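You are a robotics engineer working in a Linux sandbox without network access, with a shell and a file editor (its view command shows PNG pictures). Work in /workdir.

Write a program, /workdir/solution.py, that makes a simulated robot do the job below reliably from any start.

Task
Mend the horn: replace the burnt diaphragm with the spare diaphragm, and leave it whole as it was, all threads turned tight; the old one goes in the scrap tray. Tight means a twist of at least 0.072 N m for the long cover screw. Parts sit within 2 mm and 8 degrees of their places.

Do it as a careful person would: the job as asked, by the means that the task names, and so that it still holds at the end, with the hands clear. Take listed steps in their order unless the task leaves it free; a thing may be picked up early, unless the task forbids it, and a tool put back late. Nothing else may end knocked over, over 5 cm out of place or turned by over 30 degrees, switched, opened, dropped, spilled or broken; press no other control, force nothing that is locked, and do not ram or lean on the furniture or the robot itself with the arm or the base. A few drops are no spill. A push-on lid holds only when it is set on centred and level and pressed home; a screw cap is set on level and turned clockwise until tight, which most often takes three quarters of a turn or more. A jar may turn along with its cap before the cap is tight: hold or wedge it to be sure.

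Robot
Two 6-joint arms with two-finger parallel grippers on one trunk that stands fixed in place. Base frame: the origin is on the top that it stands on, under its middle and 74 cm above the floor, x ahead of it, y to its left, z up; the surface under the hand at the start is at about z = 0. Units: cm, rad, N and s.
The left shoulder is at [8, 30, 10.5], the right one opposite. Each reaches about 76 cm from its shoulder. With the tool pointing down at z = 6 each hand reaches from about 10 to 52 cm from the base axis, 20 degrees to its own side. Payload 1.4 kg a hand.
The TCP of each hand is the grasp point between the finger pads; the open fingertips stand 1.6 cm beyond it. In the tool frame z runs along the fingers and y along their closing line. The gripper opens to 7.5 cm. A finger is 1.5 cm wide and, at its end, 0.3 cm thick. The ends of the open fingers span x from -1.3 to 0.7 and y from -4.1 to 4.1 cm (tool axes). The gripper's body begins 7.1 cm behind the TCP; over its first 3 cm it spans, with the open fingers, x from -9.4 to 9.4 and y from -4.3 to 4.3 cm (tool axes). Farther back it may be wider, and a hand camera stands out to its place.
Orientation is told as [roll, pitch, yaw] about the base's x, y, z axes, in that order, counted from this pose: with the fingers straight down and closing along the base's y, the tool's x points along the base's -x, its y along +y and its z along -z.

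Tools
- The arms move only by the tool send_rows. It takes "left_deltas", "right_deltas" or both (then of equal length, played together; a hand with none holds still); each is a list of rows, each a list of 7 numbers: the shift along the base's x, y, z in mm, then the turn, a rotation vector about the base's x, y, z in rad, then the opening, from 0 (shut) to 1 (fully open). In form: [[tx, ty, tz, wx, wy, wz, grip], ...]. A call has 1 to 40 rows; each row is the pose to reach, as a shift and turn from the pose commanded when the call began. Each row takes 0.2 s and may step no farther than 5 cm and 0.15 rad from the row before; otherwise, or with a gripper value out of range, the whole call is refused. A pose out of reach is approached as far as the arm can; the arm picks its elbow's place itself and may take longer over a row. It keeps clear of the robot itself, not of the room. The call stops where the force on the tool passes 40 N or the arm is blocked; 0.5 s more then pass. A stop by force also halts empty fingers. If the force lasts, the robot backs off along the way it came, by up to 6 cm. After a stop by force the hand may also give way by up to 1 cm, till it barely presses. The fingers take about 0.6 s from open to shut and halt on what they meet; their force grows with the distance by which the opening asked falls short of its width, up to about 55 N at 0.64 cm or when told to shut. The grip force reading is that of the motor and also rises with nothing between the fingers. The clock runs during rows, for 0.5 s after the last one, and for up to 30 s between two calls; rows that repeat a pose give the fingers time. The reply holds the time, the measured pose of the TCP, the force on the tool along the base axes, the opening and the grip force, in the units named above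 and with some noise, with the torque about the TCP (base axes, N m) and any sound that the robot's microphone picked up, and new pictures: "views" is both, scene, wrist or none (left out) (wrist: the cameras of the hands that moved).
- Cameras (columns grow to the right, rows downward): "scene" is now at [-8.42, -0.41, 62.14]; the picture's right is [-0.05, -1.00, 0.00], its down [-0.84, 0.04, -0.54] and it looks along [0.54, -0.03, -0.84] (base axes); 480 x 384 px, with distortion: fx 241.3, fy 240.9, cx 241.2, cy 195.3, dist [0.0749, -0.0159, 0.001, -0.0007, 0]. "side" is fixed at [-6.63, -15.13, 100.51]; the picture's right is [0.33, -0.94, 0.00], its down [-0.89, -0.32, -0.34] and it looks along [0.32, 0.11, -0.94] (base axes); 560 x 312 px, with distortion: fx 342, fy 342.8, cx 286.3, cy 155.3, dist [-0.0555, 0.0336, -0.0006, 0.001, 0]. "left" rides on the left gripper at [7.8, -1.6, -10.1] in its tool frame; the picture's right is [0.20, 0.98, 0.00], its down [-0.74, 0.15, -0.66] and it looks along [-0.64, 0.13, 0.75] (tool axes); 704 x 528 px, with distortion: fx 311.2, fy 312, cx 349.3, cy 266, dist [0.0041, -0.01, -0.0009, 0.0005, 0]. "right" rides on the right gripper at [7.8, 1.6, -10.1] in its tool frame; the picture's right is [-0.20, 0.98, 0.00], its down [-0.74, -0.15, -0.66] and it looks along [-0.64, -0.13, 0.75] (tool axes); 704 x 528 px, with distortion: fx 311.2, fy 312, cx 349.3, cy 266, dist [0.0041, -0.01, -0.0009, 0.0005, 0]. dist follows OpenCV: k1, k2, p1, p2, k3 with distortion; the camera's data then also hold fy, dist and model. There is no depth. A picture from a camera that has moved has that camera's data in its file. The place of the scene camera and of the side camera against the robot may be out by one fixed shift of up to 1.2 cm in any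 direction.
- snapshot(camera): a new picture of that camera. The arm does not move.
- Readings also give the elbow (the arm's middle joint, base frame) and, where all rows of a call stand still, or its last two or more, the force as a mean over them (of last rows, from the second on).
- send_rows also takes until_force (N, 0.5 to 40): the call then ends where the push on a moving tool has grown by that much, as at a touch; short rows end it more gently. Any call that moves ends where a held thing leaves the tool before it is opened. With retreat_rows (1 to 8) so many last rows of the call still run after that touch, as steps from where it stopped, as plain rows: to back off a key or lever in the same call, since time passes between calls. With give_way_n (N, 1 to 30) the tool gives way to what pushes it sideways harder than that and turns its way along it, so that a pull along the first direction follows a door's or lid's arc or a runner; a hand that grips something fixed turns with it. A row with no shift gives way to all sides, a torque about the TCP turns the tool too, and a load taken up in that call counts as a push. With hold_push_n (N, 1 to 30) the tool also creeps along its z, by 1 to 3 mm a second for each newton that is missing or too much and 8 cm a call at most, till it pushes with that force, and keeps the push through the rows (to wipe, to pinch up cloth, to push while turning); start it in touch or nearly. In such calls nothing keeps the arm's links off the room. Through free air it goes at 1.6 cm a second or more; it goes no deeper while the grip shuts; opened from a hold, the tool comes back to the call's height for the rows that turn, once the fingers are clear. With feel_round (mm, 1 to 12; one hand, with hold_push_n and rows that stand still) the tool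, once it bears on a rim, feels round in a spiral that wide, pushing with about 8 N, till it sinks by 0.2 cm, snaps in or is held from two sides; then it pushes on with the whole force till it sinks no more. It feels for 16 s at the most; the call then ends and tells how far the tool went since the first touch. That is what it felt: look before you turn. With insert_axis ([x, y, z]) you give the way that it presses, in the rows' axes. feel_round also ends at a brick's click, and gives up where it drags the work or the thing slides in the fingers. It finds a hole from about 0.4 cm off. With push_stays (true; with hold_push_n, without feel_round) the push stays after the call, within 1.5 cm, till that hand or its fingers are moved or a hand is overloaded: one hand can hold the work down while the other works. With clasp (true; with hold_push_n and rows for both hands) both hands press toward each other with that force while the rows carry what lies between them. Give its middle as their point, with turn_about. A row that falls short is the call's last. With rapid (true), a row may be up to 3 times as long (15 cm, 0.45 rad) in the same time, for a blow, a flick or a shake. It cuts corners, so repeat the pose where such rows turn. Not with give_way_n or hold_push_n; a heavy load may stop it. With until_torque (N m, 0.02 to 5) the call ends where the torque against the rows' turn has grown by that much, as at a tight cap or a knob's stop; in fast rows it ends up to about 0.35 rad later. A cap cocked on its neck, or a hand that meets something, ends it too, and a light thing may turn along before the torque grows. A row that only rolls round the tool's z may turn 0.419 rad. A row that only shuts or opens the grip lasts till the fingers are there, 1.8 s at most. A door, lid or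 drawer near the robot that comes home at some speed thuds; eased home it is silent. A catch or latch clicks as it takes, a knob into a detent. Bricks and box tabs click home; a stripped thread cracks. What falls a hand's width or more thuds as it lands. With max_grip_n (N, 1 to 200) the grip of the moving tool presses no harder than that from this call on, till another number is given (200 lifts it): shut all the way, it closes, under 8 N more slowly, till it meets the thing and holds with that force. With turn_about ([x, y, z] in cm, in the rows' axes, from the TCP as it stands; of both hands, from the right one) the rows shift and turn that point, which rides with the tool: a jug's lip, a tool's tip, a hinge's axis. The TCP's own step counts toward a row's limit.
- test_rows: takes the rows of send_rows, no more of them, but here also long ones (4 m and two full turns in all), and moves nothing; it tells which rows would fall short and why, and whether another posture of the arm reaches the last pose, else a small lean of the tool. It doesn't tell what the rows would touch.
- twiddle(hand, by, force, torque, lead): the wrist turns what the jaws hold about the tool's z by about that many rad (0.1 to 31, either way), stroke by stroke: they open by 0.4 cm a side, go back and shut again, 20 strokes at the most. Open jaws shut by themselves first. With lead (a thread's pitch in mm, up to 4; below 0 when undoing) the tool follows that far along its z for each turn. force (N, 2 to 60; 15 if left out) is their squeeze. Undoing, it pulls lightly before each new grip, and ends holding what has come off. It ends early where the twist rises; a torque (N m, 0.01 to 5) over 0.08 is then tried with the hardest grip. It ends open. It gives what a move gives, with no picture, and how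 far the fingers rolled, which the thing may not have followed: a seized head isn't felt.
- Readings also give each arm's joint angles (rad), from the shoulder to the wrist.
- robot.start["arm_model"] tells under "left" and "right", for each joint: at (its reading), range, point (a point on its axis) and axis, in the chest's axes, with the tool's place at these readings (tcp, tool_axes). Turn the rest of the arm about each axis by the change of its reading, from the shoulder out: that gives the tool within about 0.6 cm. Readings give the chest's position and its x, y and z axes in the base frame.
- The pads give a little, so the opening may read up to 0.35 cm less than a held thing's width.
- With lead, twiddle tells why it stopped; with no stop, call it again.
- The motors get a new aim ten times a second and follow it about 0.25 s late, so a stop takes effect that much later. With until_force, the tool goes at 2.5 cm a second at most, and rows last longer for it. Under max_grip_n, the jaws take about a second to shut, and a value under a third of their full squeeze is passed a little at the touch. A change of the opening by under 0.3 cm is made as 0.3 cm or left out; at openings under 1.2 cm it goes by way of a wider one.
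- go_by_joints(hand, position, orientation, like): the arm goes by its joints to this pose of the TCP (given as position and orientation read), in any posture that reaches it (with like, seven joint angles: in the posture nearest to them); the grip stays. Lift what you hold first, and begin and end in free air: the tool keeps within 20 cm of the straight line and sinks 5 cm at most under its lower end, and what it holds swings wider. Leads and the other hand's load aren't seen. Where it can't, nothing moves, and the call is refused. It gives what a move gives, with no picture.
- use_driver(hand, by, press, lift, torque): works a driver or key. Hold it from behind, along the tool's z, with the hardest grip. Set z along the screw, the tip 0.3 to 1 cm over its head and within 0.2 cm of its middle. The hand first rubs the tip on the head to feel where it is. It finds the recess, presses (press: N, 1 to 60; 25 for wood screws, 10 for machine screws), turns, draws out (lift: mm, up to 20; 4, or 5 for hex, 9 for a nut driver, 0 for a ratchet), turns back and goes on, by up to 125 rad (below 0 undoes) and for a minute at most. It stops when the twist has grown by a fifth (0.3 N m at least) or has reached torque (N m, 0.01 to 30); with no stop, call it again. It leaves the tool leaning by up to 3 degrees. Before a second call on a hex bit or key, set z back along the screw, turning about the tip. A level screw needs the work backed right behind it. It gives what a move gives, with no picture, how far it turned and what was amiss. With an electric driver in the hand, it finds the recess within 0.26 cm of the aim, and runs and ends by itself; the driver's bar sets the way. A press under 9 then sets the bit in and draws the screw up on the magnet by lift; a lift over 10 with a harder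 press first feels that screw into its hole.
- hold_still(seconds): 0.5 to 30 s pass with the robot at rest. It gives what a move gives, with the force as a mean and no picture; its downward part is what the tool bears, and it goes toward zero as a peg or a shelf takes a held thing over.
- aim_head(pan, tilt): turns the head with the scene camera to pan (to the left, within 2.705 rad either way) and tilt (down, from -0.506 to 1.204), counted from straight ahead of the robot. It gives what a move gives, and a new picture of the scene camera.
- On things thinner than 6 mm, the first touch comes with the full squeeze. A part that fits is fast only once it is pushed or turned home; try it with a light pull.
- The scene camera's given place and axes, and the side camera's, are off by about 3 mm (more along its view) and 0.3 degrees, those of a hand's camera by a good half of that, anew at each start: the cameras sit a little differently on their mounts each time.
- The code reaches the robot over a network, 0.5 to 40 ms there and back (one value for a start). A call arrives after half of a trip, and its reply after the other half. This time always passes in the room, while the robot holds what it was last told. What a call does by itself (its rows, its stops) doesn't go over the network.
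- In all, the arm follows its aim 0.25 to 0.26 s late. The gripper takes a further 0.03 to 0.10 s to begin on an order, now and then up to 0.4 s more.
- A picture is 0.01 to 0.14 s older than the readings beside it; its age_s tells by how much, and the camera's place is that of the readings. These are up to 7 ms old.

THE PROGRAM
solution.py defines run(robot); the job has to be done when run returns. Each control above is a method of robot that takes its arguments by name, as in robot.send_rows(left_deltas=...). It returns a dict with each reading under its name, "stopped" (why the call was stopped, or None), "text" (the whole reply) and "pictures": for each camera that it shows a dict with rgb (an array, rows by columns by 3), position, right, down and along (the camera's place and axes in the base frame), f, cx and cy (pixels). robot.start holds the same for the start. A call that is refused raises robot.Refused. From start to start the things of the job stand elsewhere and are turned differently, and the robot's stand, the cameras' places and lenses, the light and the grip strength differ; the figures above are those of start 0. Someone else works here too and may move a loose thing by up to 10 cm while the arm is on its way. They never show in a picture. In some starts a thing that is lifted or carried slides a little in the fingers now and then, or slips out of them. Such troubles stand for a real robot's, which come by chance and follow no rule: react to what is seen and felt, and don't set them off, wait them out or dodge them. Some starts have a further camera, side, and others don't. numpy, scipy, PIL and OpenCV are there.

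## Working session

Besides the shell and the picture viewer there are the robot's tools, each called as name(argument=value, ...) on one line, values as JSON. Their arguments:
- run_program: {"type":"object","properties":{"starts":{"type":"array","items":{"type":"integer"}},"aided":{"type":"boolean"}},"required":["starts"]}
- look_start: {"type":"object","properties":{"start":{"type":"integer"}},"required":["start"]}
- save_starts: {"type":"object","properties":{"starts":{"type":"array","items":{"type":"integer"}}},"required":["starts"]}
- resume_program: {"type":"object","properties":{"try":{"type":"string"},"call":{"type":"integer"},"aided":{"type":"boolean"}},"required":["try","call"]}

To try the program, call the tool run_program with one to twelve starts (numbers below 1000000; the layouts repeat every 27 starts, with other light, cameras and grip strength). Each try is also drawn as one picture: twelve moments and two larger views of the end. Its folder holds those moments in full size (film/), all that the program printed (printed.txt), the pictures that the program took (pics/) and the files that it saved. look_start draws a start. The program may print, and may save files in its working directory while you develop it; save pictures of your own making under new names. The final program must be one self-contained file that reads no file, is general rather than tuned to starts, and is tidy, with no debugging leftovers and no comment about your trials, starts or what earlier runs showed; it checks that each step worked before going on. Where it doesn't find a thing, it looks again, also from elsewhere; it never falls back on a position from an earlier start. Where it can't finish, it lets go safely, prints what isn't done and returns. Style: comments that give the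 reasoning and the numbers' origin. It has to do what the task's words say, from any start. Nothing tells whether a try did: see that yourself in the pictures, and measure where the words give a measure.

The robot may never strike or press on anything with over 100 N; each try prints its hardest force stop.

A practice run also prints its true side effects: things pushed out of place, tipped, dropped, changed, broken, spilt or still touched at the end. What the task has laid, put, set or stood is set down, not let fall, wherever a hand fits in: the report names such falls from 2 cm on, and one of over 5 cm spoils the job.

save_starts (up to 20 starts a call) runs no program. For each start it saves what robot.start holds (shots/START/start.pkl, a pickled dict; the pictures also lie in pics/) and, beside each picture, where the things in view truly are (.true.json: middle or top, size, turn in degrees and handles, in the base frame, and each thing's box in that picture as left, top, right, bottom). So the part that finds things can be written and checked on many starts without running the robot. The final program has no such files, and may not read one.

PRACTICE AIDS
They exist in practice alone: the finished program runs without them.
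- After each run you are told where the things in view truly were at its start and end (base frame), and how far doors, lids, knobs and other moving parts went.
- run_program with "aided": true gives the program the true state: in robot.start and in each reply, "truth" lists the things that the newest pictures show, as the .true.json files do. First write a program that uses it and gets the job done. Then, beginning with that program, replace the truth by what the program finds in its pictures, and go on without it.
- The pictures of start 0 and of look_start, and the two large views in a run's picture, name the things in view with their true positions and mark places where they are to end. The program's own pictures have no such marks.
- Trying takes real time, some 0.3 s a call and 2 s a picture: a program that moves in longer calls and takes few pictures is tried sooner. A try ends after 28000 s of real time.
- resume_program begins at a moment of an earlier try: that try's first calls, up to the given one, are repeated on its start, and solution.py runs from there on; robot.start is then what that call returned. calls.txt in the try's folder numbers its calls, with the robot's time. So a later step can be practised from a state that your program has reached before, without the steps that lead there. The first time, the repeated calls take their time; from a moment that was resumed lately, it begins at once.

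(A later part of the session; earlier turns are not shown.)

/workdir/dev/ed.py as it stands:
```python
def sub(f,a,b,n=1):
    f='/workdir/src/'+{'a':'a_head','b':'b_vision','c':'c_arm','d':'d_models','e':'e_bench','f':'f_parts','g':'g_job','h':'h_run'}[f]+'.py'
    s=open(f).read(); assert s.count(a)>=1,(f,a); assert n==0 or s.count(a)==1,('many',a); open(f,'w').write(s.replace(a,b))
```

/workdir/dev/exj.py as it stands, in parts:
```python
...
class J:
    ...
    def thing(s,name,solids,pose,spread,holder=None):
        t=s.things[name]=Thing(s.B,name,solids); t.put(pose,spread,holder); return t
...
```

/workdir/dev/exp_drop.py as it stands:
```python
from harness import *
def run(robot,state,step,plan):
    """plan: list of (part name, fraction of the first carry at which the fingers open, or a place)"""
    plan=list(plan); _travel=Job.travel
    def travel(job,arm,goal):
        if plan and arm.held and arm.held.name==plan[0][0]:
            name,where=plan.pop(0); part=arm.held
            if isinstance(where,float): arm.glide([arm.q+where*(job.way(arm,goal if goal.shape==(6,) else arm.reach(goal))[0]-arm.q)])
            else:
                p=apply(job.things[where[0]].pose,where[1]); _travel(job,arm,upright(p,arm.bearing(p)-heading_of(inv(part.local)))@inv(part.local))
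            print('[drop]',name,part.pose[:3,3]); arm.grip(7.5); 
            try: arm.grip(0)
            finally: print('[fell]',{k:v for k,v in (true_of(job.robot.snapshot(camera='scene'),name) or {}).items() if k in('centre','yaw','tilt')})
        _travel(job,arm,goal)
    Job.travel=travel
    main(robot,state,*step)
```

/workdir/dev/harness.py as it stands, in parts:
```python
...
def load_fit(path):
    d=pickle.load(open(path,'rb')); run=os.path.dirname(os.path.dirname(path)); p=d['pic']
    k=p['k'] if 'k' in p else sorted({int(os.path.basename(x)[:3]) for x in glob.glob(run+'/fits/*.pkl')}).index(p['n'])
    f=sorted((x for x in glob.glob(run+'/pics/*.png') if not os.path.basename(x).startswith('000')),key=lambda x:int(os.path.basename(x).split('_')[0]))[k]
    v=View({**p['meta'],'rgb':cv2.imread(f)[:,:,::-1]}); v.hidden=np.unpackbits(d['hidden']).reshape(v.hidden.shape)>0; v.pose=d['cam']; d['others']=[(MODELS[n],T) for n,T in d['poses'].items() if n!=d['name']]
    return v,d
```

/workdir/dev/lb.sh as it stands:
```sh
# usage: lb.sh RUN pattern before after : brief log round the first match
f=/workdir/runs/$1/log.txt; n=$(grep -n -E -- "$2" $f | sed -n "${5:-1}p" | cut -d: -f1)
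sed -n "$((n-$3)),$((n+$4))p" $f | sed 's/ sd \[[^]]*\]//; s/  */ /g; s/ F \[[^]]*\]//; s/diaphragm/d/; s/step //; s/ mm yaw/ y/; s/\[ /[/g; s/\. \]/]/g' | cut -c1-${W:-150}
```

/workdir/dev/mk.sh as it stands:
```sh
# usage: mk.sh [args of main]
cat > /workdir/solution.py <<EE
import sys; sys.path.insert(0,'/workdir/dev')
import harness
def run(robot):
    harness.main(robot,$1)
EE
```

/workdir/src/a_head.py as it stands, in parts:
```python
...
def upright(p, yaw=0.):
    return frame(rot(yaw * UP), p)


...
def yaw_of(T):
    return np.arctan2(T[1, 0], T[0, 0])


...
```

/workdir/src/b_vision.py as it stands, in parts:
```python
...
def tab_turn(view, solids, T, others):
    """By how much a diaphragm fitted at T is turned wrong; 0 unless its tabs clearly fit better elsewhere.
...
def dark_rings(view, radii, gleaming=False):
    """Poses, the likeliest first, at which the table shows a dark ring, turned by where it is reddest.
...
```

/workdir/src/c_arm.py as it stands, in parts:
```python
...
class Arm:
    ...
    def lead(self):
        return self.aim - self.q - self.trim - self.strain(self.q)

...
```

```bash
cd /workdir && bash dev/lb.sh 055_start8 "STOPPED" 6 75 | grep -v -E "grip|l horn|dip" | cut -c1-130
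```

```text
 . 286 l spare d 0.90/112 [0.9 -2.5 0.5 -0.3 0.2 3.5] ERR [-2.4 -1.7 4.7] y 0 tilt 4
 < pick True
 > seat(spare d) #286 t454
 > line_up(spare d) #286 t454
 !! STOPPED 287 send_rows stopped in row 19 (left hand): the held thing left the tool; the commanded pose is now the measured one
 ## 287 stopped in row 19 (left hand): the held thing left the tool; the commanded pose is now the measured one
the spare d slipped out of the left hand; looking for it
> recover(spare d) #287 t460
 > inspect(spare d, left) #291 t465
 > hunt(spare d) #291 t465
 > overview() #291 t465
 = search(view, spare d) False 
 = search(view, spare d) True [45.85 -27. 0] yaw -130 ERR [133.5 -170. -80] y -132 tilt 4
 > hunt(spare d) #297 t484
 > overview() #297 t484
 = search(view, spare d) False 
 = search(view, spare d) False 
 = search(view, spare d) False 
 = search(view, spare d) False 
 > inspect(horn, left) #305 t508
 . 308 l spare d 0.83/92 [-2.6 -1. 1.2 0.2 3.7 -1.4] ERR [-1. -0.2 -0.8] y -0 tilt 4
> inspect(horn, left) #308 t517
> install(spare d) #309 t519
 > pick(spare d, left h-0.98 t0.60) #309 t519
 . 312 l spare d 0.82/77 [0. 0.2 0.6 0.3 0.3 0.3] ERR [-1.2 -0. -0.4] y -0 tilt 4
 . 314 l spare d 0.77/73 [-0.2 -0.1 0. 0.1 0.1 0.1] ERR [-1.2 -0.1 -0.3] y -0 tilt 4
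 . 316 l spare d 0.75/77 [-0.1 0.1 0.2 -0. 0.1 0.1] ERR [-1.2 -0.1 -0.2] y -0 tilt 4
 = left.settle([32.13 -9.46 10.5 ], (0.15,0.15,0.10), 0.03) True at [32.07 -9.53 10.48] w 7.48 calls 2
 . 325 l spare d 0.70/68 [0.2 -2.1 0.3 -0.6 0.3 2] ERR [-0.7 -0.8 1] y -1 tilt 4
 < pick True
 > seat(spare d) #325 t543
 > line_up(spare d) #325 t543
[drop] spare d [31.18 -9.07 12.79]
 ## 330 taken
[fell] {'centre': [31.6, -9.2, 8.9], 'yaw': -88.0, 'tilt': 3}
the spare d slipped out of the left hand; looking for it
> recover(spare d) #330 t549
 > inspect(spare d, left) #334 t554
 > hunt(spare d) #334 t554
 > overview() #334 t554
 = search(view, spare d) False 
 = search(view, spare d) False 
 = search(view, spare d) False 
 = search(view, spare d) False 
 > inspect(horn, left) #342 t580
 X 345 l spare d 0.48/55 [-5.2 5.6 -0.9 0.8 4.4 3.9] ERR [10.1 -7.4 -3] y -1 tilt 3
 > inspect(horn, left) #345 t588
 . 347 l spare d 0.81/95 [-4.6 3.8 2. 1.5 1. 1] ERR [-0.9 -0.5 -0.9] y 0 tilt 3
> inspect(horn, left) #347 t591
> install(spare d) #348 t593
 > pick(spare d, left h-0.98 t0.60) #348 t593
 . 351 l spare d 0.89/95 [-0.4 0.3 0.7 0.3 1.6 -0] ERR [-1.2 -0. -0.3] y 0 tilt 3
 . 353 l spare d 0.83/86 [-0.2 0.1 0.2 -0.1 0.4 -0] ERR [-1.2 0.1 -0.1] y 0 tilt 3
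```

```bash
cd /workdir; cat > solution.py <<'EE'
import sys; sys.path.insert(0,'/workdir/dev')
import exp_drop
def run(robot):
    exp_drop.run(robot,'/workdir/runs/054_start8/s7.pkl',(7,9),[('ring',('horn',(0,0,14))),('ring',('horn',(-.7,1.5,14))),('ring',('horn',(-2,5,14))),('ring',('scrap tray',(-12,0,9))),('cover',.05),('cover',('horn',(-2,14,12))),('cover',('horn',(0,0,12.8)))])
EE
```

```text
(no output)
```

resume_program(try="054_start8", call=270, aided=true)

```text
start 8: the program ran to its end; ended at 1512 s after 656 calls; force stops 0; side effects: hn drivers power is still touched; picture: runs/056_start8/film.png
truly, at the start (base frame, cm): spare diaphragm middle [13.0, -17.1, 0.8], turned 150.0 degrees; blue driver cover middle [33.2, -10.0, 9.8], turned -90.0 degrees; long cover screw middle [36.9, -10.0, 9.0], turned -90.0 degrees; scrap top [33.8, 18.0, 0.4], turned -90.0 degrees; way bar (green end pushed in: it drives in; red: o middle [38.1, -37.8, 10.8], slid to -0.5 (shut -0.5, open 0.5); speaker horn middle [32.8, -10.0, 4.2], turned -90.0 degrees; scrap tray middle [33.8, 18.0, 1.5], turned -90.0 degrees; electric cross screwdriver middle [38.1, -38.2, 15.9], turned -3.0 degrees; electric cross screwdriver shaft middle [38.0, -38.3, 5.5], turned to 0.1 degrees (shut 0.0, open 360.0); cross screwdriver middle [46.3, -38.9, 10.1], turned -3.0 degrees; tool block middle [42.2, -38.6, 3.5], turned -3.0 degrees; pink packing pad middle [23.3, -28.0, 0.4], turned -90.0 degrees; leaflet middle [56.2, -8.6, 13.3], turned -96.0 degrees; screw block middle [21.8, 6.0, 1.3], turned -90.0 degrees
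truly, at the end (base frame, cm): spare diaphragm middle [32.8, -10.0, 8.6], turned -91.0 degrees; clamping ring middle [32.8, -10.0, 9.5], turned -76.0 degrees; blue driver cover middle [33.3, -10.3, 10.1], turned -113.0 degrees; long cover screw middle [36.6, -11.7, 9.5], turned -15.0 degrees; long cover screw middle [32.4, -6.1, 9.6], turned 76.0 degrees; long cover screw middle [29.6, -12.5, 9.5], turned -38.0 degrees; burnt diaphragm middle [34.3, 18.0, 1.2], turned -57.0 degrees; scrap top [34.0, 17.9, 0.4], turned -90.0 degrees; electric cross screwdriver middle [18.1, -42.2, 27.1], turned -44.0 degrees; way bar (green end pushed in: it drives in; red: o middle [17.8, -41.0, 22.1], slid to -0.5 (shut -0.5, open 0.5); electric cross screwdriver shaft middle [16.8, -40.5, 16.9], turned to 13755.8 degrees (shut 0.0, open 360.0); speaker horn middle [32.8, -10.0, 4.2], turned -90.0 degrees; screw block middle [21.7, 6.0, 1.3], turned -92.0 degrees; spirit bottle middle [18.3, -38.0, 4.1], turned -91.0 degrees; leaflet middle [56.2, -8.6, 13.3], turned -96.0 degrees; pink packing pad middle [23.3, -28.0, 0.4], turned -90.0 degrees
truly, parts that move: way bar (green end pushed in: it drives in; red: o slides from -5 (shut) to 5 (open) mm: -5 at the start, -5 to -5 on the way, -5 at the end; electric cross screwdriver shaft turns from 0 (shut) to 360 (open) degrees: 0.1 at the start, 0.1 to 13755.8 on the way, 13755.8 at the end
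[drop] ring [32.67 -9.97 14.15]
[fell] {'centre': [32.7, -9.8, 9.5], 'yaw': -90.0, 'tilt': 0}
the ring slipped out of the left hand; looking for it
[drop] ring [32.   -8.47 13.98]
[fell] {'centre': [26.3, 0.7, 0.5], 'yaw': 140.0, 'tilt': 180}
the ring slipped out of the left hand; looking for it
[drop] ring [30.66 -5.05 14.05]
[fell] {'centre': [27.7, 7.0, 0.5], 'yaw': -143.0, 'tilt': 0}
the ring slipped out of the right hand; looking for it
[drop] ring [22.37 18.09  8.85]
[fell] {'centre': [22.6, 17.7, 0.5], 'yaw': -78.0, 'tilt': 0}
the ring slipped out of the right hand; looking for it
[drop] cover [34.12 33.62  3.91]
[fell] {'centre': [34.2, 33.5, 2.0], 'yaw': -29.0, 'tilt': 0}
the cover slipped out of the left hand; looking for it
[drop] cover [30.57  4.14 11.91]
[fell] {'centre': [30.3, 2.8, 2.0], 'yaw': -96.0, 'tilt': 0}
the cover slipped out of the left hand; looking for it
[drop] cover [32.64 -9.97 13.36]
[fell] {'centre': [33.0, -10.0, 10.1], 'yaw': -108.0, 'tilt': 3}
the cover slipped out of the left hand; looking for it
FAILED put on the cover GiveUp('the cover could not be moved')
['main_', 'close_horn', 'handle', 'persist']
X 14 M 1 pick False 1 seat False 4 sink 0 run_driver 0 hunt 10
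```

```bash
cd /workdir && grep -n -E "^\[|pick\(|waiting_place|sits|^ *X |pick False|hunt\(|seat\(" runs/056_start8/log.txt | sed 's/ sd \[[^]]*\]//; s/  */ /g; s/step \[[^]]*\]//; s/diaphragm/d/' | grep -v "fell" | cut -c1-110 | tail -n +6
```

```text
54:[drop] ring [32.67 -9.97 14.15]
63: > hunt(ring) #336 t535
70: > hunt(ring) #344 t559
75: X 350 l ring 0.24/55  ERR [180.5 6.5 -90.5] mm yaw -180 tilt 0
77: X 352 l ring 0.25/57  ERR [180.5 6.5 -90.5] mm yaw -180 tilt 0
79: > hunt(ring) #352 t581
86: X 361 l horn 0.00/0  
94: > pick(ring, left h-0.98 t0.60) #365 t618
108: > seat(ring) #379 t638
110:[drop] ring [32. -8.47 13.98]
119: > hunt(ring) #388 t650
126: > hunt(ring) #394 t671
129: X 398 l ring 0.30/48  ERR [ 41.5 125.5 -0.5] mm yaw -140 tilt 180
131: X 400 l ring 0.00/0  ERR [ 41.5 125.5 -0.5] mm yaw -140 tilt 180
133: > hunt(ring) #400 t694
140: X 408 l horn 0.00/0  
150: X 430 l ring 0.28/28  ERR [ 41.5 125.5 -0.5] mm yaw -140 tilt 180
156: = waiting_place(ring, [19]) (right h1.31 t0.60,[19.76 -5.41 0. ]) 
157: > pick(ring, right h1.31 t0.60) #432 t766
161: X 440 r ring 0.00/0  ERR [-3.6 1.4 1.9] mm yaw 22 tilt 180
164: < pick False
171: = waiting_place(ring, [19]) (right h1.31 t0.30,[19.76 -5.41 0. ]) 
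172: > pick(ring, right h1.31 t0.30) #447 t809
183:[drop] ring [30.66 -5.05 14.05]
192: X 474 r ring 0.00/0  ERR [ 29.5 -120.4 -0.5] mm yaw 24 tilt 0
200: = waiting_place(ring, (left h1.31 t0.60,right h1.31 t0.60)) (right h1.31 t0.60,[15.08 -2.75 0. ]) 
201: > pick(ring, right h1.31 t0.60) #479 t878
212:[drop] ring [22.37 18.09 8.85]
228: = waiting_place(ring, [74]) (right h1.31 t0.60,[14.01 1.1 0. ]) 
229: > pick(ring, right h1.31 t0.60) #592 t949
251: > pick(ring, left h-0.98 t0.60) #623 t1008
261: > seat(ring) #637 t1029
279: = sits(ring) True [ 0.4 0.2 0.6 0.3 0. -0.2]
299: > pick(cover, left h-0.98 t0.60) #679 t1104
309: > seat(cover) #693 t1124
311:[drop] cover [34.12 33.62 3.91]
324: > pick(cover, left h-0.98 t0.60) #707 t1142
334: > seat(cover) #720 t1161
336:[drop] cover [30.57 4.14 11.91]
350: > pick(cover, left h-0.98 t0.60) #733 t1182
360: > seat(cover) #746 t1201
362:[drop] cover [32.64 -9.97 13.36]
371: > hunt(cover) #755 t1216
374: X 761 l cover 0.22/33  ERR [ 78.3 -17.6 -81. ] mm yaw 18 tilt 3
376: X 763 l cover 0.27/9  ERR [ 78.3 -17.6 -81. ] mm yaw 18 tilt 3
378: X 763 l cover 0.00/0  ERR [ -29.6 -139.1 -81. ] mm yaw 19 tilt 3
379: > hunt(cover) #763 t1244
382: X 767 l cover 0.27/52  ERR [ 76. -20.5 -81. ] mm yaw -28 tilt 3
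384: X 769 l cover 0.49/21  ERR [ 76. -20.5 -81. ] mm yaw -28 tilt 3
386: > hunt(cover) #769 t1271
391: > hunt(cover) #773 t1288
402: > pick(cover, left h-0.98 t0.60) #781 t1311
420: > seat(cover) #798 t1335
437: = sits(cover) False [-0.7 -1.8 3.6 3.1 -1.9 0.5]
443: > pick(cover, left h-0.98 t0.60) #816 t1360
461: > seat(cover) #834 t1386
478: = sits(cover) False [-1.3 -1. 3.6 4. 0.8 -0.1]
484: > pick(cover, left h-0.98 t0.60) #855 t1414
502: > seat(cover) #873 t1438
519: = sits(cover) False [ 0.2 -1.4 3.2 4.6 0.9 -0.9]
525: > pick(cover, left h-0.98 t0.60) #890 t1462
543: > seat(cover) #910 t1489
560: = sits(cover) False [ 0.3 -0.8 3.5 3.8 0.7 -1.3]
566:['main_', 'close_horn', 'handle', 'persist']
```

```bash
cd /workdir && sed -n 395,437p runs/056_start8/log.txt | grep "l cover" | awk '{print $2,$5}' | tr '\n' ' '; echo; cat runs/05[34]*/log.txt | grep " [lr] cover " | awk '{split($5,a,"/"); print a[1]}' | sort -n | awk '{a[NR]=$1} END{print a[1],a[int(NR*.05)],a[int(NR*.25)],a[int(NR/2)],a[NR]}'
cd dev; cat > /tmp/e2.py <<'EE'
from ed import sub
sub('b','''    """By how much a diaphragm fitted at T is turned wrong; 0 unless its tabs clearly fit better elsewhere.
''','''    """By how much a part fitted at T is turned wrong; 0 unless its tabs or lugs clearly fit better elsewhere.
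''')
sub('b','''    turns, scores = np.radians(np.arange(-30, 31, 1.5)), []''','''    turns, scores = np.radians(np.arange(-30, 31, 1.5)) * (2 if solids is COVER else 1), []''')
sub('b','axis=1) > 2.85','axis=1) > solids[0].radius + .05')
sub('e','if thing in self.diaphragms and not again else 0','if thing in (self.cover, *self.diaphragms) and not again else 0')
EE
PYTHONPATH=. python /tmp/e2.py; cat > t62.py <<'EE'
from harness import *
for run in sys.argv[1:]:
    s=''; t=0; n=0
    for f in sorted(glob.glob(f'/workdir/runs/{run}/fits/*_cover.pkl'))[-26:]:
        v,d=load_fit(f); t0=time.time(); s+=' %s:%.0f'%(os.path.basename(f)[:3],np.degrees(tab_turn(v,COVER,d['fit'],d['others']))); t+=time.time()-t0; n+=1
    print(run,s,t/n)
EE
python t62.py 056_start8 054_start0 054_start12 053_start15
```

```text
780 0.64/110 784 0.61/107 786 0.65/112 788 0.66/99 794 0.66/98 798 0.67/118 800 0.67/114 802 0.68/105 804 0.64/87 808 0.68/90 813 0.54/90 
0.69 0.76 0.83 0.86 0.94
056_start8  834:-21 836:-21 838:0 840:-21 847:-21 852:-21 858:-21 860:-21 862:-21 869:-21 873:-21 875:-21 877:-21 879:-21 882:-21 887:-21 893:-21 895:-21 897:-21 906:-21 910:-21 912:0 914:-21 916:-21 919:-21 923:-21 0.499203085899353
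054_start0  134:0 136:0 138:0 144:0 148:0 150:0 158:0 293:0 297:0 299:0 301:0 308:0 310:0 312:0 314:0 317:0 322:0 0.48965754228479724
054_start12  174:0 176:0 178:0 184:0 188:0 190:0 199:0 406:0 410:0 412:0 414:0 419:0 421:0 423:0 425:0 431:0 436:0 0.4741865326376522
053_start15  175:0 177:0 179:0 184:0 188:0 190:0 199:0 352:0 355:0 357:0 359:0 365:0 367:0 369:0 371:0 374:0 378:0 0.48711591608384075
```

```bash
cd /workdir/dev; cat > /tmp/e2.py <<'EE'
from ed import sub
sub('e','''            leads = [lead for lead in dark_rings(view, [1.9, 2.4, 2.9])''','''            leads = [upright(lead[:3, 3], yaw_of(thing.last_seen)) for lead in dark_rings(view, [1.9, 2.4, 2.9])''')
EE
PYTHONPATH=. python /tmp/e2.py; bash mk.sh ""; cd ..; rm -rf src_bak4; cp -r src src_bak4; rm -rf runs/04[0-9]*/pics runs/05[0-2]*/pics
```

```text
(no output)
```

run_program(starts=[17,19,20,21,22,24,25,26], aided=true)

```text
start 17: the program ran to its end; ended at 814 s after 490 calls; force stops 0; side effects: none; picture: runs/057_start17/film.png
truly, at the start (base frame, cm): spare diaphragm middle [37.7, -33.1, 0.8], turned 106.0 degrees; blue driver cover middle [33.2, -15.0, 9.8], turned -90.0 degrees; scrap top [33.8, 13.0, 0.4], turned -90.0 degrees; cross screwdriver middle [42.2, -44.4, 10.1], turned 18.0 degrees; speaker horn middle [32.8, -15.0, 4.2], turned -90.0 degrees; tool block middle [38.3, -45.7, 3.5], turned 18.0 degrees; electric cross screwdriver middle [34.3, -46.9, 15.9], turned 18.0 degrees; electric cross screwdriver shaft middle [34.3, -46.9, 5.5], turned to 0.1 degrees (shut 0.0, open 360.0); pink packing pad middle [23.3, -33.0, 0.4], turned -90.0 degrees; scrap tray middle [33.8, 13.0, 1.5], turned -90.0 degrees; leaflet middle [62.2, -20.2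, 13.3], turned -89.0 degrees; spirit bottle middle [18.3, -43.0, 4.1], turned -91.0 degrees; screw block middle [21.8, 1.0, 1.3], turned -90.0 degrees
truly, at the end (base frame, cm): spare diaphragm middle [32.7, -15.0, 8.6], turned -91.0 degrees; blue driver cover middle [33.1, -15.0, 9.8], turned -90.0 degrees; long cover screw middle [36.7, -15.1, 9.0], turned 74.0 degrees; long cover screw middle [30.7, -11.4, 9.0], turned 134.0 degrees; burnt diaphragm middle [34.1, 13.1, 1.2], turned -61.0 degrees; scrap top [33.9, 12.9, 0.4], turned -90.0 degrees; electric cross screwdriver middle [34.3, -47.2, 15.9], turned 18.0 degrees; way bar (green end pushed in: it drives in; red: o middle [34.4, -47.6, 10.8], slid to 0.5 (shut -0.5, open 0.5); pink packing pad middle [23.3, -33.0, 0.4], turned -90.0 degrees; spirit bottle middle [18.3, -43.0, 4.1], turned -91.0 degrees; cross screwdriver middle [42.2, -44.4, 10.1], turned 18.0 degrees; electric cross screwdriver shaft middle [34.2, -47.0, 5.5], turned to 8282.2 degrees (shut 0.0, open 360.0); speaker horn middle [32.6, -15.0, 4.2], turned -92.0 degrees; tool block middle [38.3, -45.7, 3.5], turned 18.0 degrees; scrap tray middle [33.9, 12.9, 1.5], turned -90.0 degrees; screw block middle [21.8, 1.0, 1.3], turned -90.0 degrees
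truly, parts that move: electric cross screwdriver shaft turns from 0 (shut) to 360 (open) degrees: 0.1 at the start, 0.1 to 14159.6 on the way, 8282.2 at the end; way bar (green end pushed in: it drives in; red: o slides from -5 (shut) to 5 (open) mm: -5 at the start, -5 to 5 on the way, 5 at the end
=== DONE call 490 t 814.2 real 1419
X 0 M 1 pick False 0 seat False 0 sink 6 run_driver 6 hunt 0

start 19: the program ran to its end; ended at 843 s after 543 calls; force stops 0; side effects: none; picture: runs/057_start19/film.png
truly, at the start (base frame, cm): spare diaphragm middle [17.8, -15.3, 0.8], turned 49.0 degrees; blue driver cover middle [38.2, -10.0, 9.8], turned -90.0 degrees; scrap top [38.8, 18.0, 0.4], turned -90.0 degrees; scrap tray middle [38.8, 18.0, 1.5], turned -90.0 degrees; pink packing pad middle [28.3, -28.0, 0.4], turned -90.0 degrees; way bar (green end pushed in: it drives in; red: o middle [39.3, -46.9, 10.8], slid to -0.5 (shut -0.5, open 0.5); cross screwdriver middle [47.5, -45.6, 10.1], turned 13.0 degrees; electric cross screwdriver middle [39.5, -47.3, 15.9], turned 13.0 degrees; electric cross screwdriver shaft middle [39.4, -47.4, 5.5], turned to 0.1 degrees (shut 0.0, open 360.0); tool block middle [43.5, -46.5, 3.5], turned 13.0 degrees; spirit bottle middle [23.3, -38.0, 4.1], turned -91.0 degrees; speaker horn middle [37.8, -10.0, 4.2], turned -90.0 degrees; screw block middle [26.8, 6.0, 1.3], turned -90.0 degrees; leaflet middle [60.5, -3.6, 13.3], turned -83.0 degrees
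truly, at the end (base frame, cm): spare diaphragm middle [37.5, -10.0, 8.6], turned -93.0 degrees; blue driver cover middle [38.0, -10.1, 9.8], turned -94.0 degrees; long cover screw middle [41.6, -10.2, 9.0], turned -140.0 degrees; long cover screw middle [35.6, -6.4, 9.0], turned -121.0 degrees; burnt diaphragm middle [39.2, 18.0, 1.2], turned -58.0 degrees; scrap top [38.8, 18.0, 0.4], turned -90.0 degrees; spirit bottle middle [23.3, -38.0, 4.1], turned -91.0 degrees; electric cross screwdriver middle [39.6, -47.7, 15.9], turned 14.0 degrees; pink packing pad middle [28.3, -28.0, 0.4], turned -90.0 degrees; way bar (green end pushed in: it drives in; red: o middle [39.6, -48.0, 10.8], slid to 0.5 (shut -0.5, open 0.5); scrap tray middle [38.8, 18.0, 1.5], turned -90.0 degrees; cross screwdriver middle [47.5, -45.6, 10.1], turned 13.0 degrees; electric cross screwdriver shaft middle [39.4, -47.5, 5.5], turned to 7844.4 degrees (shut 0.0, open 360.0); speaker horn middle [37.5, -10.0, 4.2], turned -93.0 degrees; screw block middle [26.8, 6.0, 1.3], turned -90.0 degrees; tool block middle [43.5, -46.5, 3.5], turned 13.0 degrees
truly, parts that move: way bar (green end pushed in: it drives in; red: o slides from -5 (shut) to 5 (open) mm: -5 at the start, -5 to 5 on the way, 5 at the end; electric cross screwdriver shaft turns from 0 (shut) to 360 (open) degrees: 0.1 at the start, 0.1 to 13728.2 on the way, 7844.4 at the end
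=== DONE call 543 t 842.5 real 1424
X 0 M 0 pick False 0 seat False 0 sink 6 run_driver 6 hunt 0

start 20: the program ran to its end; ended at 857 s after 527 calls; force stops 0; side effects: none; picture: runs/057_start20/film.png
truly, at the start (base frame, cm): spare diaphragm middle [28.4, -26.1, 1.6], turned -121.0 degrees; blue driver cover middle [28.2, -10.0, 9.8], turned -90.0 degrees; scrap top [28.8, 18.0, 0.4], turned -90.0 degrees; way bar (green end pushed in: it drives in; red: o middle [32.8, -41.6, 10.8], slid to -0.5 (shut -0.5, open 0.5); electric cross screwdriver middle [32.6, -42.0, 15.9], turned -29.0 degrees; pink packing pad middle [29.7, -28.4, 0.4], turned -117.0 degrees; electric cross screwdriver shaft middle [32.5, -42.0, 5.5], turned to 0.1 degrees (shut 0.0, open 360.0); cross screwdriver middle [39.8, -46.2, 10.1], turned -29.0 degrees; tool block middle [36.2, -44.1, 3.5], turned -29.0 degrees; scrap tray middle [28.8, 18.0, 1.5], turned -90.0 degrees; speaker horn middle [27.8, -10.0, 4.2], turned -90.0 degrees; leaflet middle [52.2, -7.2, 13.3], turned -81.0 degrees; screw block middle [16.8, 6.0, 1.3], turned -90.0 degrees
truly, at the end (base frame, cm): spare diaphragm middle [27.4, -10.1, 8.6], turned -93.0 degrees; blue driver cover middle [27.9, -10.2, 9.8], turned -93.0 degrees; long cover screw middle [31.5, -10.4, 9.0], turned 173.0 degrees; long cover screw middle [25.6, -6.5, 9.0], turned 127.0 degrees; long cover screw middle [25.2, -13.6, 9.0], turned -81.0 degrees; burnt diaphragm middle [28.8, 17.9, 1.2], turned -57.0 degrees; scrap top [28.9, 17.9, 0.4], turned -90.0 degrees; electric cross screwdriver middle [32.6, -42.5, 15.9], turned -30.0 degrees; way bar (green end pushed in: it drives in; red: o middle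 [32.3, -42.7, 10.8], slid to 0.5 (shut -0.5, open 0.5); electric cross screwdriver shaft middle [32.5, -42.1, 5.5], turned to 10058.2 degrees (shut 0.0, open 360.0); pink packing pad middle [29.7, -28.4, 0.4], turned -117.0 degrees; spirit bottle middle [13.3, -38.0, 4.1], turned -91.0 degrees; cross screwdriver middle [39.8, -46.2, 10.1], turned -29.0 degrees; scrap tray middle [28.9, 17.9, 1.5], turned -90.0 degrees; tool block middle [36.2, -44.1, 3.5], turned -29.0 degrees; speaker horn middle [27.4, -10.1, 4.2], turned -93.0 degrees
truly, parts that move: way bar (green end pushed in: it drives in; red: o slides from -5 (shut) to 5 (open) mm: -5 at the start, -5 to 5 on the way, 5 at the end; electric cross screwdriver shaft turns from 0 (shut) to 360 (open) degrees: 0.1 at the start, 0.1 to 15981.9 on the way, 10058.2 at the end
=== DONE call 527 t 857.3 real 1453
X 0 M 0 pick False 0 seat False 0 sink 7 run_driver 6 hunt 0

start 21: the program ran to its end; ended at 930 s after 601 calls; force stops 0; side effects: hn drivers power is still touched; picture: runs/057_start21/film.png
truly, at the start (base frame, cm): spare diaphragm middle [19.5, -12.7, 0.8], turned -147.0 degrees; blue driver cover middle [38.2, -10.0, 9.8], turned -90.0 degrees; long cover screw middle [41.9, -10.0, 9.0], turned -90.0 degrees; long cover screw middle [35.8, -13.6, 9.0], turned -90.0 degrees; scrap top [38.8, 18.0, 0.4], turned -90.0 degrees; way bar (green end pushed in: it drives in; red: o middle [41.7, -33.0, 10.8], slid to -0.5 (shut -0.5, open 0.5); electric cross screwdriver middle [41.6, -33.4, 15.9], turned -20.0 degrees; electric cross screwdriver shaft middle [41.5, -33.5, 5.5], turned to 0.1 degrees (shut 0.0, open 360.0); speaker horn middle [37.8, -10.0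, 4.2], turned -90.0 degrees; scrap tray middle [38.8, 18.0, 1.5], turned -90.0 degrees; tool block middle [45.4, -34.9, 3.5], turned -20.0 degrees; pink packing pad middle [28.3, -28.0, 0.4], turned -90.0 degrees; cross screwdriver middle [49.3, -36.3, 10.1], turned -20.0 degrees; spirit bottle middle [23.3, -38.0, 4.1], turned -91.0 degrees; screw block middle [26.8, 6.0, 1.3], turned -90.0 degrees; leaflet middle [68.2, -10.0, 13.3], turned -90.0 degrees
truly, at the end (base frame, cm): spare diaphragm middle [35.0, -11.3, 8.6], turned -106.0 degrees; blue driver cover middle [35.4, -11.5, 9.8], turned -105.0 degrees; long cover screw middle [45.7, -9.4, 0.3], turned -120.0 degrees; long cover screw middle [33.9, -7.3, 9.4], turned 167.0 degrees; long cover screw middle [32.0, -14.2, 9.0], turned 86.0 degrees; burnt diaphragm middle [38.9, 18.1, 1.2], turned -55.0 degrees; scrap top [38.9, 18.0, 0.4], turned -90.0 degrees; electric cross screwdriver middle [41.8, -10.6, 29.2], turned 28.0 degrees; way bar (green end pushed in: it drives in; red: o middle [43.1, -10.6, 24.3], slid to 0.5 (shut -0.5, open 0.5); electric cross screwdriver shaft middle [43.9, -9.6, 19.1], turned to 11765.0 degrees (shut 0.0, open 360.0); screw block middle [26.8, 6.0, 1.3], turned -90.0 degrees; speaker horn middle [35.0, -11.3, 4.2], turned -105.0 degrees; scrap tray middle [38.9, 18.0, 1.5], turned -90.0 degrees; pink packing pad middle [28.3, -28.0, 0.4], turned -90.0 degrees; cross screwdriver middle [49.3, -36.3, 10.1], turned -20.0 degrees; leaflet middle [68.2, -10.0, 13.3], turned -90.0 degrees
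truly, parts that move: way bar (green end pushed in: it drives in; red: o slides from -5 (shut) to 5 (open) mm: -5 at the start, -5 to 5 on the way, 5 at the end; electric cross screwdriver shaft turns from 0 (shut) to 360 (open) degrees: 0.1 at the start, 0.1 to 13760.2 on the way, 11765 at the end
FAILED tighten the cover screws GiveUp('screw 1 could not be turned')
['main_', '<lambda>', 'drive_all', 'drive']
X 0 M 2 pick False 0 seat False 0 sink 13 run_driver 5 hunt 0

start 22: the program ran to its end; ended at 836 s after 494 calls; force stops 0; side effects: none; picture: runs/057_start22/film.png
truly, at the start (base frame, cm): spare diaphragm middle [41.1, -32.0, 0.8], turned 137.0 degrees; blue driver cover middle [38.2, -10.0, 9.8], turned -90.0 degrees; scrap top [38.8, 18.0, 0.4], turned -90.0 degrees; way bar (green end pushed in: it drives in; red: o middle [36.9, -42.8, 10.8], slid to -0.5 (shut -0.5, open 0.5); electric cross screwdriver middle [36.8, -43.2, 15.9], turned -21.0 degrees; electric cross screwdriver shaft middle [36.7, -43.3, 5.5], turned to 0.1 degrees (shut 0.0, open 360.0); scrap tray middle [38.8, 18.0, 1.5], turned -90.0 degrees; pink packing pad middle [28.3, -28.0, 0.4], turned -90.0 degrees; cross screwdriver middle [44.5, -46.3, 10.1], turned -21.0 degrees; tool block middle [40.6, -44.8, 3.5], turned -21.0 degrees; spirit bottle middle [23.3, -38.0, 4.1], turned -91.0 degrees; speaker horn middle [37.8, -10.0, 4.2], turned -90.0 degrees; screw block middle [26.8, 6.0, 1.3], turned -90.0 degrees; leaflet middle [61.5, -4.3, 13.3], turned -95.0 degrees
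truly, at the end (base frame, cm): spare diaphragm middle [37.6, -10.0, 8.6], turned -91.0 degrees; blue driver cover middle [38.1, -10.0, 9.8], turned -90.0 degrees; long cover screw middle [41.7, -10.1, 9.0], turned -81.0 degrees; long cover screw middle [35.7, -6.5, 9.0], turned -40.0 degrees; long cover screw middle [35.5, -13.6, 9.0], turned 37.0 degrees; burnt diaphragm middle [38.9, 18.3, 1.2], turned -56.0 degrees; scrap top [38.8, 18.0, 0.4], turned -90.0 degrees; electric cross screwdriver middle [36.6, -43.5, 15.9], turned -20.0 degrees; way bar (green end pushed in: it drives in; red: o middle [36.4, -43.9, 10.8], slid to 0.5 (shut -0.5, open 0.5); spirit bottle middle [23.3, -38.0, 4.1], turned -91.0 degrees; pink packing pad middle [28.3, -28.0, 0.4], turned -90.0 degrees; electric cross screwdriver shaft middle [36.7, -43.3, 5.5], turned to 7833.9 degrees (shut 0.0, open 360.0); cross screwdriver middle [44.5, -46.3, 10.1], turned -21.0 degrees; scrap tray middle [38.8, 18.0, 1.5], turned -90.0 degrees; tool block middle [40.6, -44.8, 3.5], turned -21.0 degrees; speaker horn middle [37.7, -10.0, 4.2], turned -91.0 degrees
truly, parts that move: way bar (green end pushed in: it drives in; red: o slides from -5 (shut) to 5 (open) mm: -5 at the start, -5 to 5 on the way, 5 at the end; electric cross screwdriver shaft turns from 0 (shut) to 360 (open) degrees: 0.1 at the start, 0.1 to 13630.9 on the way, 7833.9 at the end
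=== DONE call 494 t 836.3 real 1491
X 0 M 0 pick False 0 seat False 0 sink 6 run_driver 6 hunt 0

start 24: the program ran to its end; ended at 1064 s after 645 calls; force stops 0; side effects: none; picture: runs/057_start24/film.png
truly, at the start (base frame, cm): spare diaphragm middle [19.6, -21.6, 0.8], turned -9.0 degrees; blue driver cover middle [33.2, -15.0, 9.8], turned -90.0 degrees; long cover screw middle [36.9, -15.0, 9.0], turned -90.0 degrees; scrap top [33.8, 13.0, 0.4], turned -90.0 degrees; speaker horn middle [32.8, -15.0, 4.2], turned -90.0 degrees; cross screwdriver middle [40.0, -49.3, 10.1], turned -9.0 degrees; pink packing pad middle [23.3, -33.0, 0.4], turned -90.0 degrees; scrap tray middle [33.8, 13.0, 1.5], turned -90.0 degrees; electric cross screwdriver middle [31.9, -47.9, 15.9], turned -9.0 degrees; tool block middle [36.0, -48.7, 3.5], turned -9.0 degrees; leaflet middle [55.4, -14.4, 13.3], turned -97.0 degrees; spirit bottle middle [18.3, -43.0, 4.1], turned -91.0 degrees; screw block middle [21.8, 1.0, 1.3], turned -90.0 degrees
truly, at the end (base frame, cm): spare diaphragm middle [32.7, -15.0, 8.6], turned -91.0 degrees; blue driver cover middle [33.1, -15.1, 9.8], turned -91.0 degrees; long cover screw middle [36.8, -15.1, 9.0], turned 31.0 degrees; long cover screw middle [30.7, -11.4, 9.0], turned 33.0 degrees; burnt diaphragm middle [34.2, 12.0, 1.2], turned -32.0 degrees; scrap top [33.8, 13.1, 0.4], turned -89.0 degrees; electric cross screwdriver middle [31.9, -48.2, 15.9], turned -10.0 degrees; way bar (green end pushed in: it drives in; red: o middle [31.8, -48.6, 10.8], slid to 0.5 (shut -0.5, open 0.5); pink packing pad middle [23.3, -33.0, 0.4], turned -90.0 degrees; spirit bottle middle [18.3, -43.0, 4.1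], turned -91.0 degrees; speaker horn middle [32.7, -15.0, 4.2], turned -91.0 degrees; cross screwdriver middle [40.0, -49.3, 10.1], turned -9.0 degrees; electric cross screwdriver shaft middle [31.8, -48.0, 5.5], turned to 7370.0 degrees (shut 0.0, open 360.0); scrap tray middle [33.8, 13.1, 1.5], turned -89.0 degrees; tool block middle [36.0, -48.7, 3.5], turned -9.0 degrees; screw block middle [21.4, 1.0, 1.3], turned -94.0 degrees
truly, parts that move: way bar (green end pushed in: it drives in; red: o slides from -5 (shut) to 5 (open) mm: -5 at the start, -5 to 5 on the way, 5 at the end; electric cross screwdriver shaft turns from 0 (shut) to 360 (open) degrees: 0.1 at the start, 0.1 to 13247.7 on the way, 7370 at the end
   !! STOPPED 242 send_rows stopped in row 5 (left hand): the held thing left the tool; the commanded pose is now the measured one
the ring slipped out of the left hand; looking for it
   !! STOPPED 277 send_rows stopped in row 7 (left hand): the held thing left the tool; the commanded pose is now the measured one
the ring slipped out of the left hand; looking for it
   !! STOPPED 309 send_rows stopped in row 6 (left hand): the arm was blocked; the commanded pose is now the measured one
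   !! STOPPED 312 send_rows stopped in row 2 (left hand): the arm was blocked; the commanded pose is now the measured one
   !! STOPPED 330 send_rows stopped in row 12 (left hand): the held thing left the tool; the commanded pose is now the measured one
the burnt diaphragm slipped out of the left hand; looking for it
   !! STOPPED 426 send_rows stopped in row 7 (left hand): the held thing left the tool; the commanded pose is now the measured one
the ring slipped out of the left hand; looking for it
=== DONE call 645 t 1063.8 real 1743
X 1 M 5 pick False 0 seat False 0 sink 6 run_driver 6 hunt 2

start 25: the program ran to its end; ended at 921 s after 562 calls; force stops 0; side effects: hn drivers power is still touched; picture: runs/057_start25/film.png
truly, at the start (base frame, cm): spare diaphragm middle [24.2, -13.8, 0.8], turned 41.0 degrees; blue driver cover middle [38.2, -10.0, 9.8], turned -90.0 degrees; scrap top [38.8, 18.0, 0.4], turned -90.0 degrees; scrap tray middle [38.8, 18.0, 1.5], turned -90.0 degrees; pink packing pad middle [28.3, -28.0, 0.4], turned -90.0 degrees; cross screwdriver middle [45.1, -44.9, 10.1], turned 24.0 degrees; way bar (green end pushed in: it drives in; red: o middle [37.2, -47.7, 10.8], slid to -0.5 (shut -0.5, open 0.5); tool block middle [41.3, -46.5, 3.5], turned 24.0 degrees; electric cross screwdriver middle [37.4, -48.1, 15.9], turned 24.0 degrees; electric cross screwdriver shaft middle [37.4, -48.2, 5.5], turned to 0.1 degrees (shut 0.0, open 360.0); spirit bottle middle [23.3, -38.0, 4.1], turned -91.0 degrees; speaker horn middle [37.8, -10.0, 4.2], turned -90.0 degrees; leaflet middle [64.0, -19.6, 13.3], turned -92.0 degrees; screw block middle [26.8, 6.0, 1.3], turned -90.0 degrees
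truly, at the end (base frame, cm): spare diaphragm middle [37.8, -10.1, 8.6], turned -89.0 degrees; clamping ring middle [42.5, -25.5, 0.5], turned 165.0 degrees; blue driver cover middle [39.7, 32.6, 2.0], turned -32.0 degrees; burnt diaphragm middle [39.2, 18.2, 1.2], turned -50.0 degrees; scrap top [38.8, 18.0, 0.4], turned -90.0 degrees; electric cross screwdriver middle [17.5, -42.0, 27.6], turned -46.0 degrees; way bar (green end pushed in: it drives in; red: o middle [17.3, -40.9, 22.6], slid to -0.5 (shut -0.5, open 0.5); electric cross screwdriver shaft middle [16.3, -40.5, 17.4], turned to 14723.2 degrees (shut 0.0, open 360.0); speaker horn middle [37.8, -10.0, 4.2], turned -90.0 degrees; screw block middle [26.8, 6.0, 1.3], turned -90.0 degrees; spirit bottle middle [23.3, -38.0, 4.1], turned -91.0 degrees; scrap tray middle [38.8, 18.0, 1.5], turned -90.0 degrees; pink packing pad middle [28.3, -28.0, 0.4], turned -90.0 degrees; cross screwdriver middle [45.0, -44.9, 10.1], turned 23.0 degrees; tool block middle [41.3, -46.5, 3.5], turned 23.0 degrees; leaflet middle [64.0, -19.6, 13.3], turned -92.0 degrees
truly, parts that move: way bar (green end pushed in: it drives in; red: o slides from -5 (shut) to 5 (open) mm: -5 at the start, -5 to -5 on the way, -5 at the end; electric cross screwdriver shaft turns from 0 (shut) to 360 (open) degrees: 0.1 at the start, 0.1 to 14723.2 on the way, 14723.2 at the end
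   !! STOPPED 304 send_rows stopped in row 16 (left hand): the held thing left the tool; the commanded pose is now the measured one
the ring slipped out of the left hand; looking for it
   !! STOPPED 369 send_rows stopped in row 4 (left hand): the held thing left the tool; the commanded pose is now the measured one
the ring slipped out of the left hand; looking for it
FAILED put in the ring GiveUp('the ring could not be moved')
['main_', '<lambda>', 'handle', 'persist']
X 2 M 8 pick False 0 seat False 5 sink 3 run_driver 3 hunt 4

start 26: the program ran to its end; ended at 889 s after 570 calls; force stops 0; side effects: none; picture: runs/057_start26/film.png
truly, at the start (base frame, cm): spare diaphragm middle [19.4, -14.2, 0.8], turned -134.0 degrees; blue driver cover middle [33.2, -5.0, 9.8], turned -90.0 degrees; scrap top [33.8, 23.0, 0.4], turned -90.0 degrees; cross screwdriver middle [41.0, -39.8, 10.1], turned 2.0 degrees; way bar (green end pushed in: it drives in; red: o middle [32.6, -39.5, 10.8], slid to -0.5 (shut -0.5, open 0.5); scrap tray middle [33.8, 23.0, 1.5], turned -90.0 degrees; electric cross screwdriver middle [32.7, -40.0, 15.9], turned 2.0 degrees; tool block middle [36.8, -40.0, 3.5], turned 2.0 degrees; pink packing pad middle [23.3, -23.0, 0.4], turned -90.0 degrees; spirit bottle middle [18.3, -33.0, 4.1], turned -91.0 degrees; speaker horn middle [32.8, -5.0, 4.2], turned -90.0 degrees; screw block middle [21.8, 11.0, 1.3], turned -90.0 degrees; leaflet middle [57.7, -7.3, 13.3], turned -74.0 degrees
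truly, at the end (base frame, cm): spare diaphragm middle [32.6, -5.1, 8.6], turned -91.0 degrees; blue driver cover middle [33.1, -5.1, 9.8], turned -92.0 degrees; long cover screw middle [36.7, -5.2, 9.0], turned 27.0 degrees; long cover screw middle [30.6, -1.5, 9.0], turned 58.0 degrees; burnt diaphragm middle [33.9, 23.0, 1.2], turned -49.0 degrees; scrap top [33.8, 23.0, 0.4], turned -90.0 degrees; electric cross screwdriver middle [32.8, -40.3, 15.9], turned 2.0 degrees; way bar (green end pushed in: it drives in; red: o middle [32.7, -40.7, 10.8], slid to 0.5 (shut -0.5, open 0.5); spirit bottle middle [18.3, -33.0, 4.1], turned -91.0 degrees; cross screwdriver middle [41.0, -39.9, 10.1], turned 2.0 degrees; electric cross screwdriver shaft middle [32.6, -40.1, 5.5], turned to 8281.9 degrees (shut 0.0, open 360.0); pink packing pad middle [23.3, -23.0, 0.4], turned -90.0 degrees; tool block middle [36.8, -40.0, 3.5], turned 2.0 degrees; scrap tray middle [33.8, 23.0, 1.5], turned -90.0 degrees; screw block middle [21.8, 11.0, 1.3], turned -90.0 degrees; speaker horn middle [32.6, -5.1, 4.2], turned -91.0 degrees
truly, parts that move: way bar (green end pushed in: it drives in; red: o slides from -5 (shut) to 5 (open) mm: -5 at the start, -5 to 5 on the way, 5 at the end; electric cross screwdriver shaft turns from 0 (shut) to 360 (open) degrees: 0.1 at the start, 0.1 to 14163 on the way, 8281.9 at the end
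=== DONE call 570 t 889.1 real 1489
X 2 M 1 pick False 1 seat False 0 sink 6 run_driver 6 hunt 0
```

```bash
cd /workdir && for s in 24 25; do echo == $s; grep -n -E "STOPPED|^ *\.M|^ *X |> pick|sits|> set_down|thud" runs/057_start$s/log.txt | sed 's/ sd \[[^]]*\]//; s/  */ /g; s/diaphragm/d/; s/; the commanded.*//; s/send_rows stopped in//; s/ mm yaw/ y/; s/step //' | cut -c1-120; done
```

```text
== 24
26: > pick(spare d, right h0.79 t0.30) #47 t62
36: > set_down(right, [ 17.24 -10.46 0. ]) #61 t88
166: > pick(cover, left h-1.04 t0.60) #195 t288
184: > set_down(left, [32.01 30.01 0. ]) #212 t314
195: > pick(ring, left h-1.04 t0.60) #223 t336
209: > set_down(left, [33.64 41.69 0. ]) #241 t363
210: !! STOPPED 242  row 5 (left hand): the held thing left the tool
224: X 256 l horn 0.00/0 [0. 0. 0. 0. 0. 0.] ERR [ 5.7 10.8 -0.6] y 2 tilt 0
233: > pick(ring, left h-1.04 t0.60) #260 t410
247: > set_down(left, [33.64 41.69 0. ]) #276 t432
248: !! STOPPED 277  row 7 (left hand): the held thing left the tool
265: > pick(ring, left h-0.00 t-0.20) #290 t466
275: > set_down(left, [33.64 41.69 0. ]) #305 t491
281: !! STOPPED 309  row 6 (left hand): the arm was blocked
294: !! STOPPED 312  row 2 (left hand): the arm was blocked
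317: > pick(burnt d, left h-1.04 t0.60) #316 t517
332: .M 321 l burnt d 0.71/60 [-1.4 -0.5 0.1 0.8 0.6 0.3] 
354: .M 329 l burnt d 0.77/63 [ 2.3 2.9 -1.2 0.4 1.1 3. ] 
358: !! STOPPED 330  row 12 (left hand): the held thing left the tool
399: > pick(burnt d, left h-1.57 t0.30) #341 t576
444: .M 358 l scrap tray 0.71/52 [-7.4 -5.6 -5.6 0.6 0.8 -0.8] 
445: > set_down(left, [34.63 13.4 0.37]) #358 t607
484: > pick(spare d, left h-1.04 t0.60) #371 t630
592: = sits(spare d) True [-0.1 -0.3 0.3 1. 0. 0.8]
603: > pick(ring, left h-0.84 t0.60) #413 t701
634: !! STOPPED 426  row 7 (left hand): the held thing left the tool
661: > pick(ring, left h-0.84 t0.60) #433 t731
755: = sits(ring) True [ 0.7 -0.3 0.7 0.1 0. 0.2]
766: > pick(cover, left h-1.04 t0.60) #468 t791
848: .M 499 l cover 0.90/117 [ 1.5 -1.6 -0. -2.8 -2.6 -0.3] ERR [ 6. 11.9 0.6] y 2 tilt 4
867: = sits(cover) True [-0.3 0.2 0.5 0.3 0.1 0.3]
877:.M 508 r driver 0.96/105 [ 7.7 -0.4 -2.8 -0.1 -2.7 0.8] ERR [4.9 8.4 0.8] mm tilt [ 0.3 -0.7]
== 25
24: > pick(spare d, left h-2.09 t0.30) #17 t52
34: > set_down(left, [ 22.68 -12.87 0. ]) #35 t88
164: > pick(cover, left h-0.90 t0.60) #161 t296
182: > set_down(left, [39.84 33.39 0. ]) #180 t325
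193: > pick(ring, left h-0.90 t0.60) #192 t346
207: > set_down(left, [12.47 -7.45 0. ]) #207 t370
219: > pick(burnt d, left h-0.90 t0.60) #221 t394
226: .M 228 l burnt d 0.78/67 [ 1. -0.7 -0.1 0.6 1. -0.6] ERR [ 5. 1.3 -0.1] y 0 tilt 0
235: > set_down(left, [39.85 18.64 0.38]) #238 t427
248: > pick(spare d, left h-0.90 t0.60) #252 t451
276: = sits(spare d) True [ 0.6 -0.3 -0. 0.5 -0. 0.5]
283: > pick(ring, left h-0.90 t0.60) #288 t514
295: !! STOPPED 304  row 16 (left hand): the held thing left the tool
312: X 319 l horn 0.00/0 [0. 0. 0. 0. 0. 0.] 
320: > pick(ring, left h-0.90 t0.60) #323 t585
352: = sits(ring) False [-1.2 1.7 -6.1 1.8 2.8 0.1]
358: > pick(ring, left h-0.90 t0.60) #358 t634
368: !! STOPPED 369  row 4 (left hand): the held thing left the tool
385: X 385 l horn 0.00/0 [0. 0. 0. 0. 0. 0.] 
393: > pick(ring, left h-0.70 t0.60) #389 t695
404: .M 407 l ring 0.41/76 [-1. -4.1 -1.4 -1.1 1.6 -0. ] ERR [-45.9 149. 109.3] y 102 tilt 180
413: .M 413 l ring 0.50/86 [ 3. -0.8 9.1 0. -4. -0. ] ERR [-42.5 153.2 104.8] y 105 tilt 180
417: .M 419 l ring 0.54/82 [-1.8 0. -9.5 -1. 4.3 0. ] ERR [-45.6 155.5 84.8] y 105 tilt 180
431: = sits(ring) False [-1.8 -0.5 -3.2 -0.5 -0.6 0.2]
437: > pick(ring, left h-0.90 t0.60) #438 t758
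440: .M 441 l ring 0.73/94 [-5.6 2.2 -3.4 1.6 2.7 -0. ] ERR [-50.9 156.9 82.8] y 105 tilt 180
442: .M 443 l ring 0.80/102 [ 1.8 0.7 -0.1 -0.7 0.1 -0. ] ERR [-49.4 157.4 82.6] y 105 tilt 180
453: .M 456 l ring 0.57/106 [ 0.1 0.5 -1. 1.9 1.3 0. ] ERR [-46.2 156.8 134.3] y 105 tilt 180
470: .M 482 l ring 0.75/103 [-2.6 -0. -7. 0.7 3.7 -0. ] ERR [-46. 155.3 82.3] y 105 tilt 180
472: = sits(ring) False [-2.6 0. -7. 0.7 3.7 -0.1]
478: > pick(ring, left h-0.70 t0.60) #485 t818
510: = sits(ring) False [-1.6 0.1 -6.5 1.7 1.3 0.1]
516: > pick(ring, left h-0.90 t0.60) #528 t873
548: = sits(ring) False [-0.2 0.1 -8. 0.6 0.6 -0.3]
```

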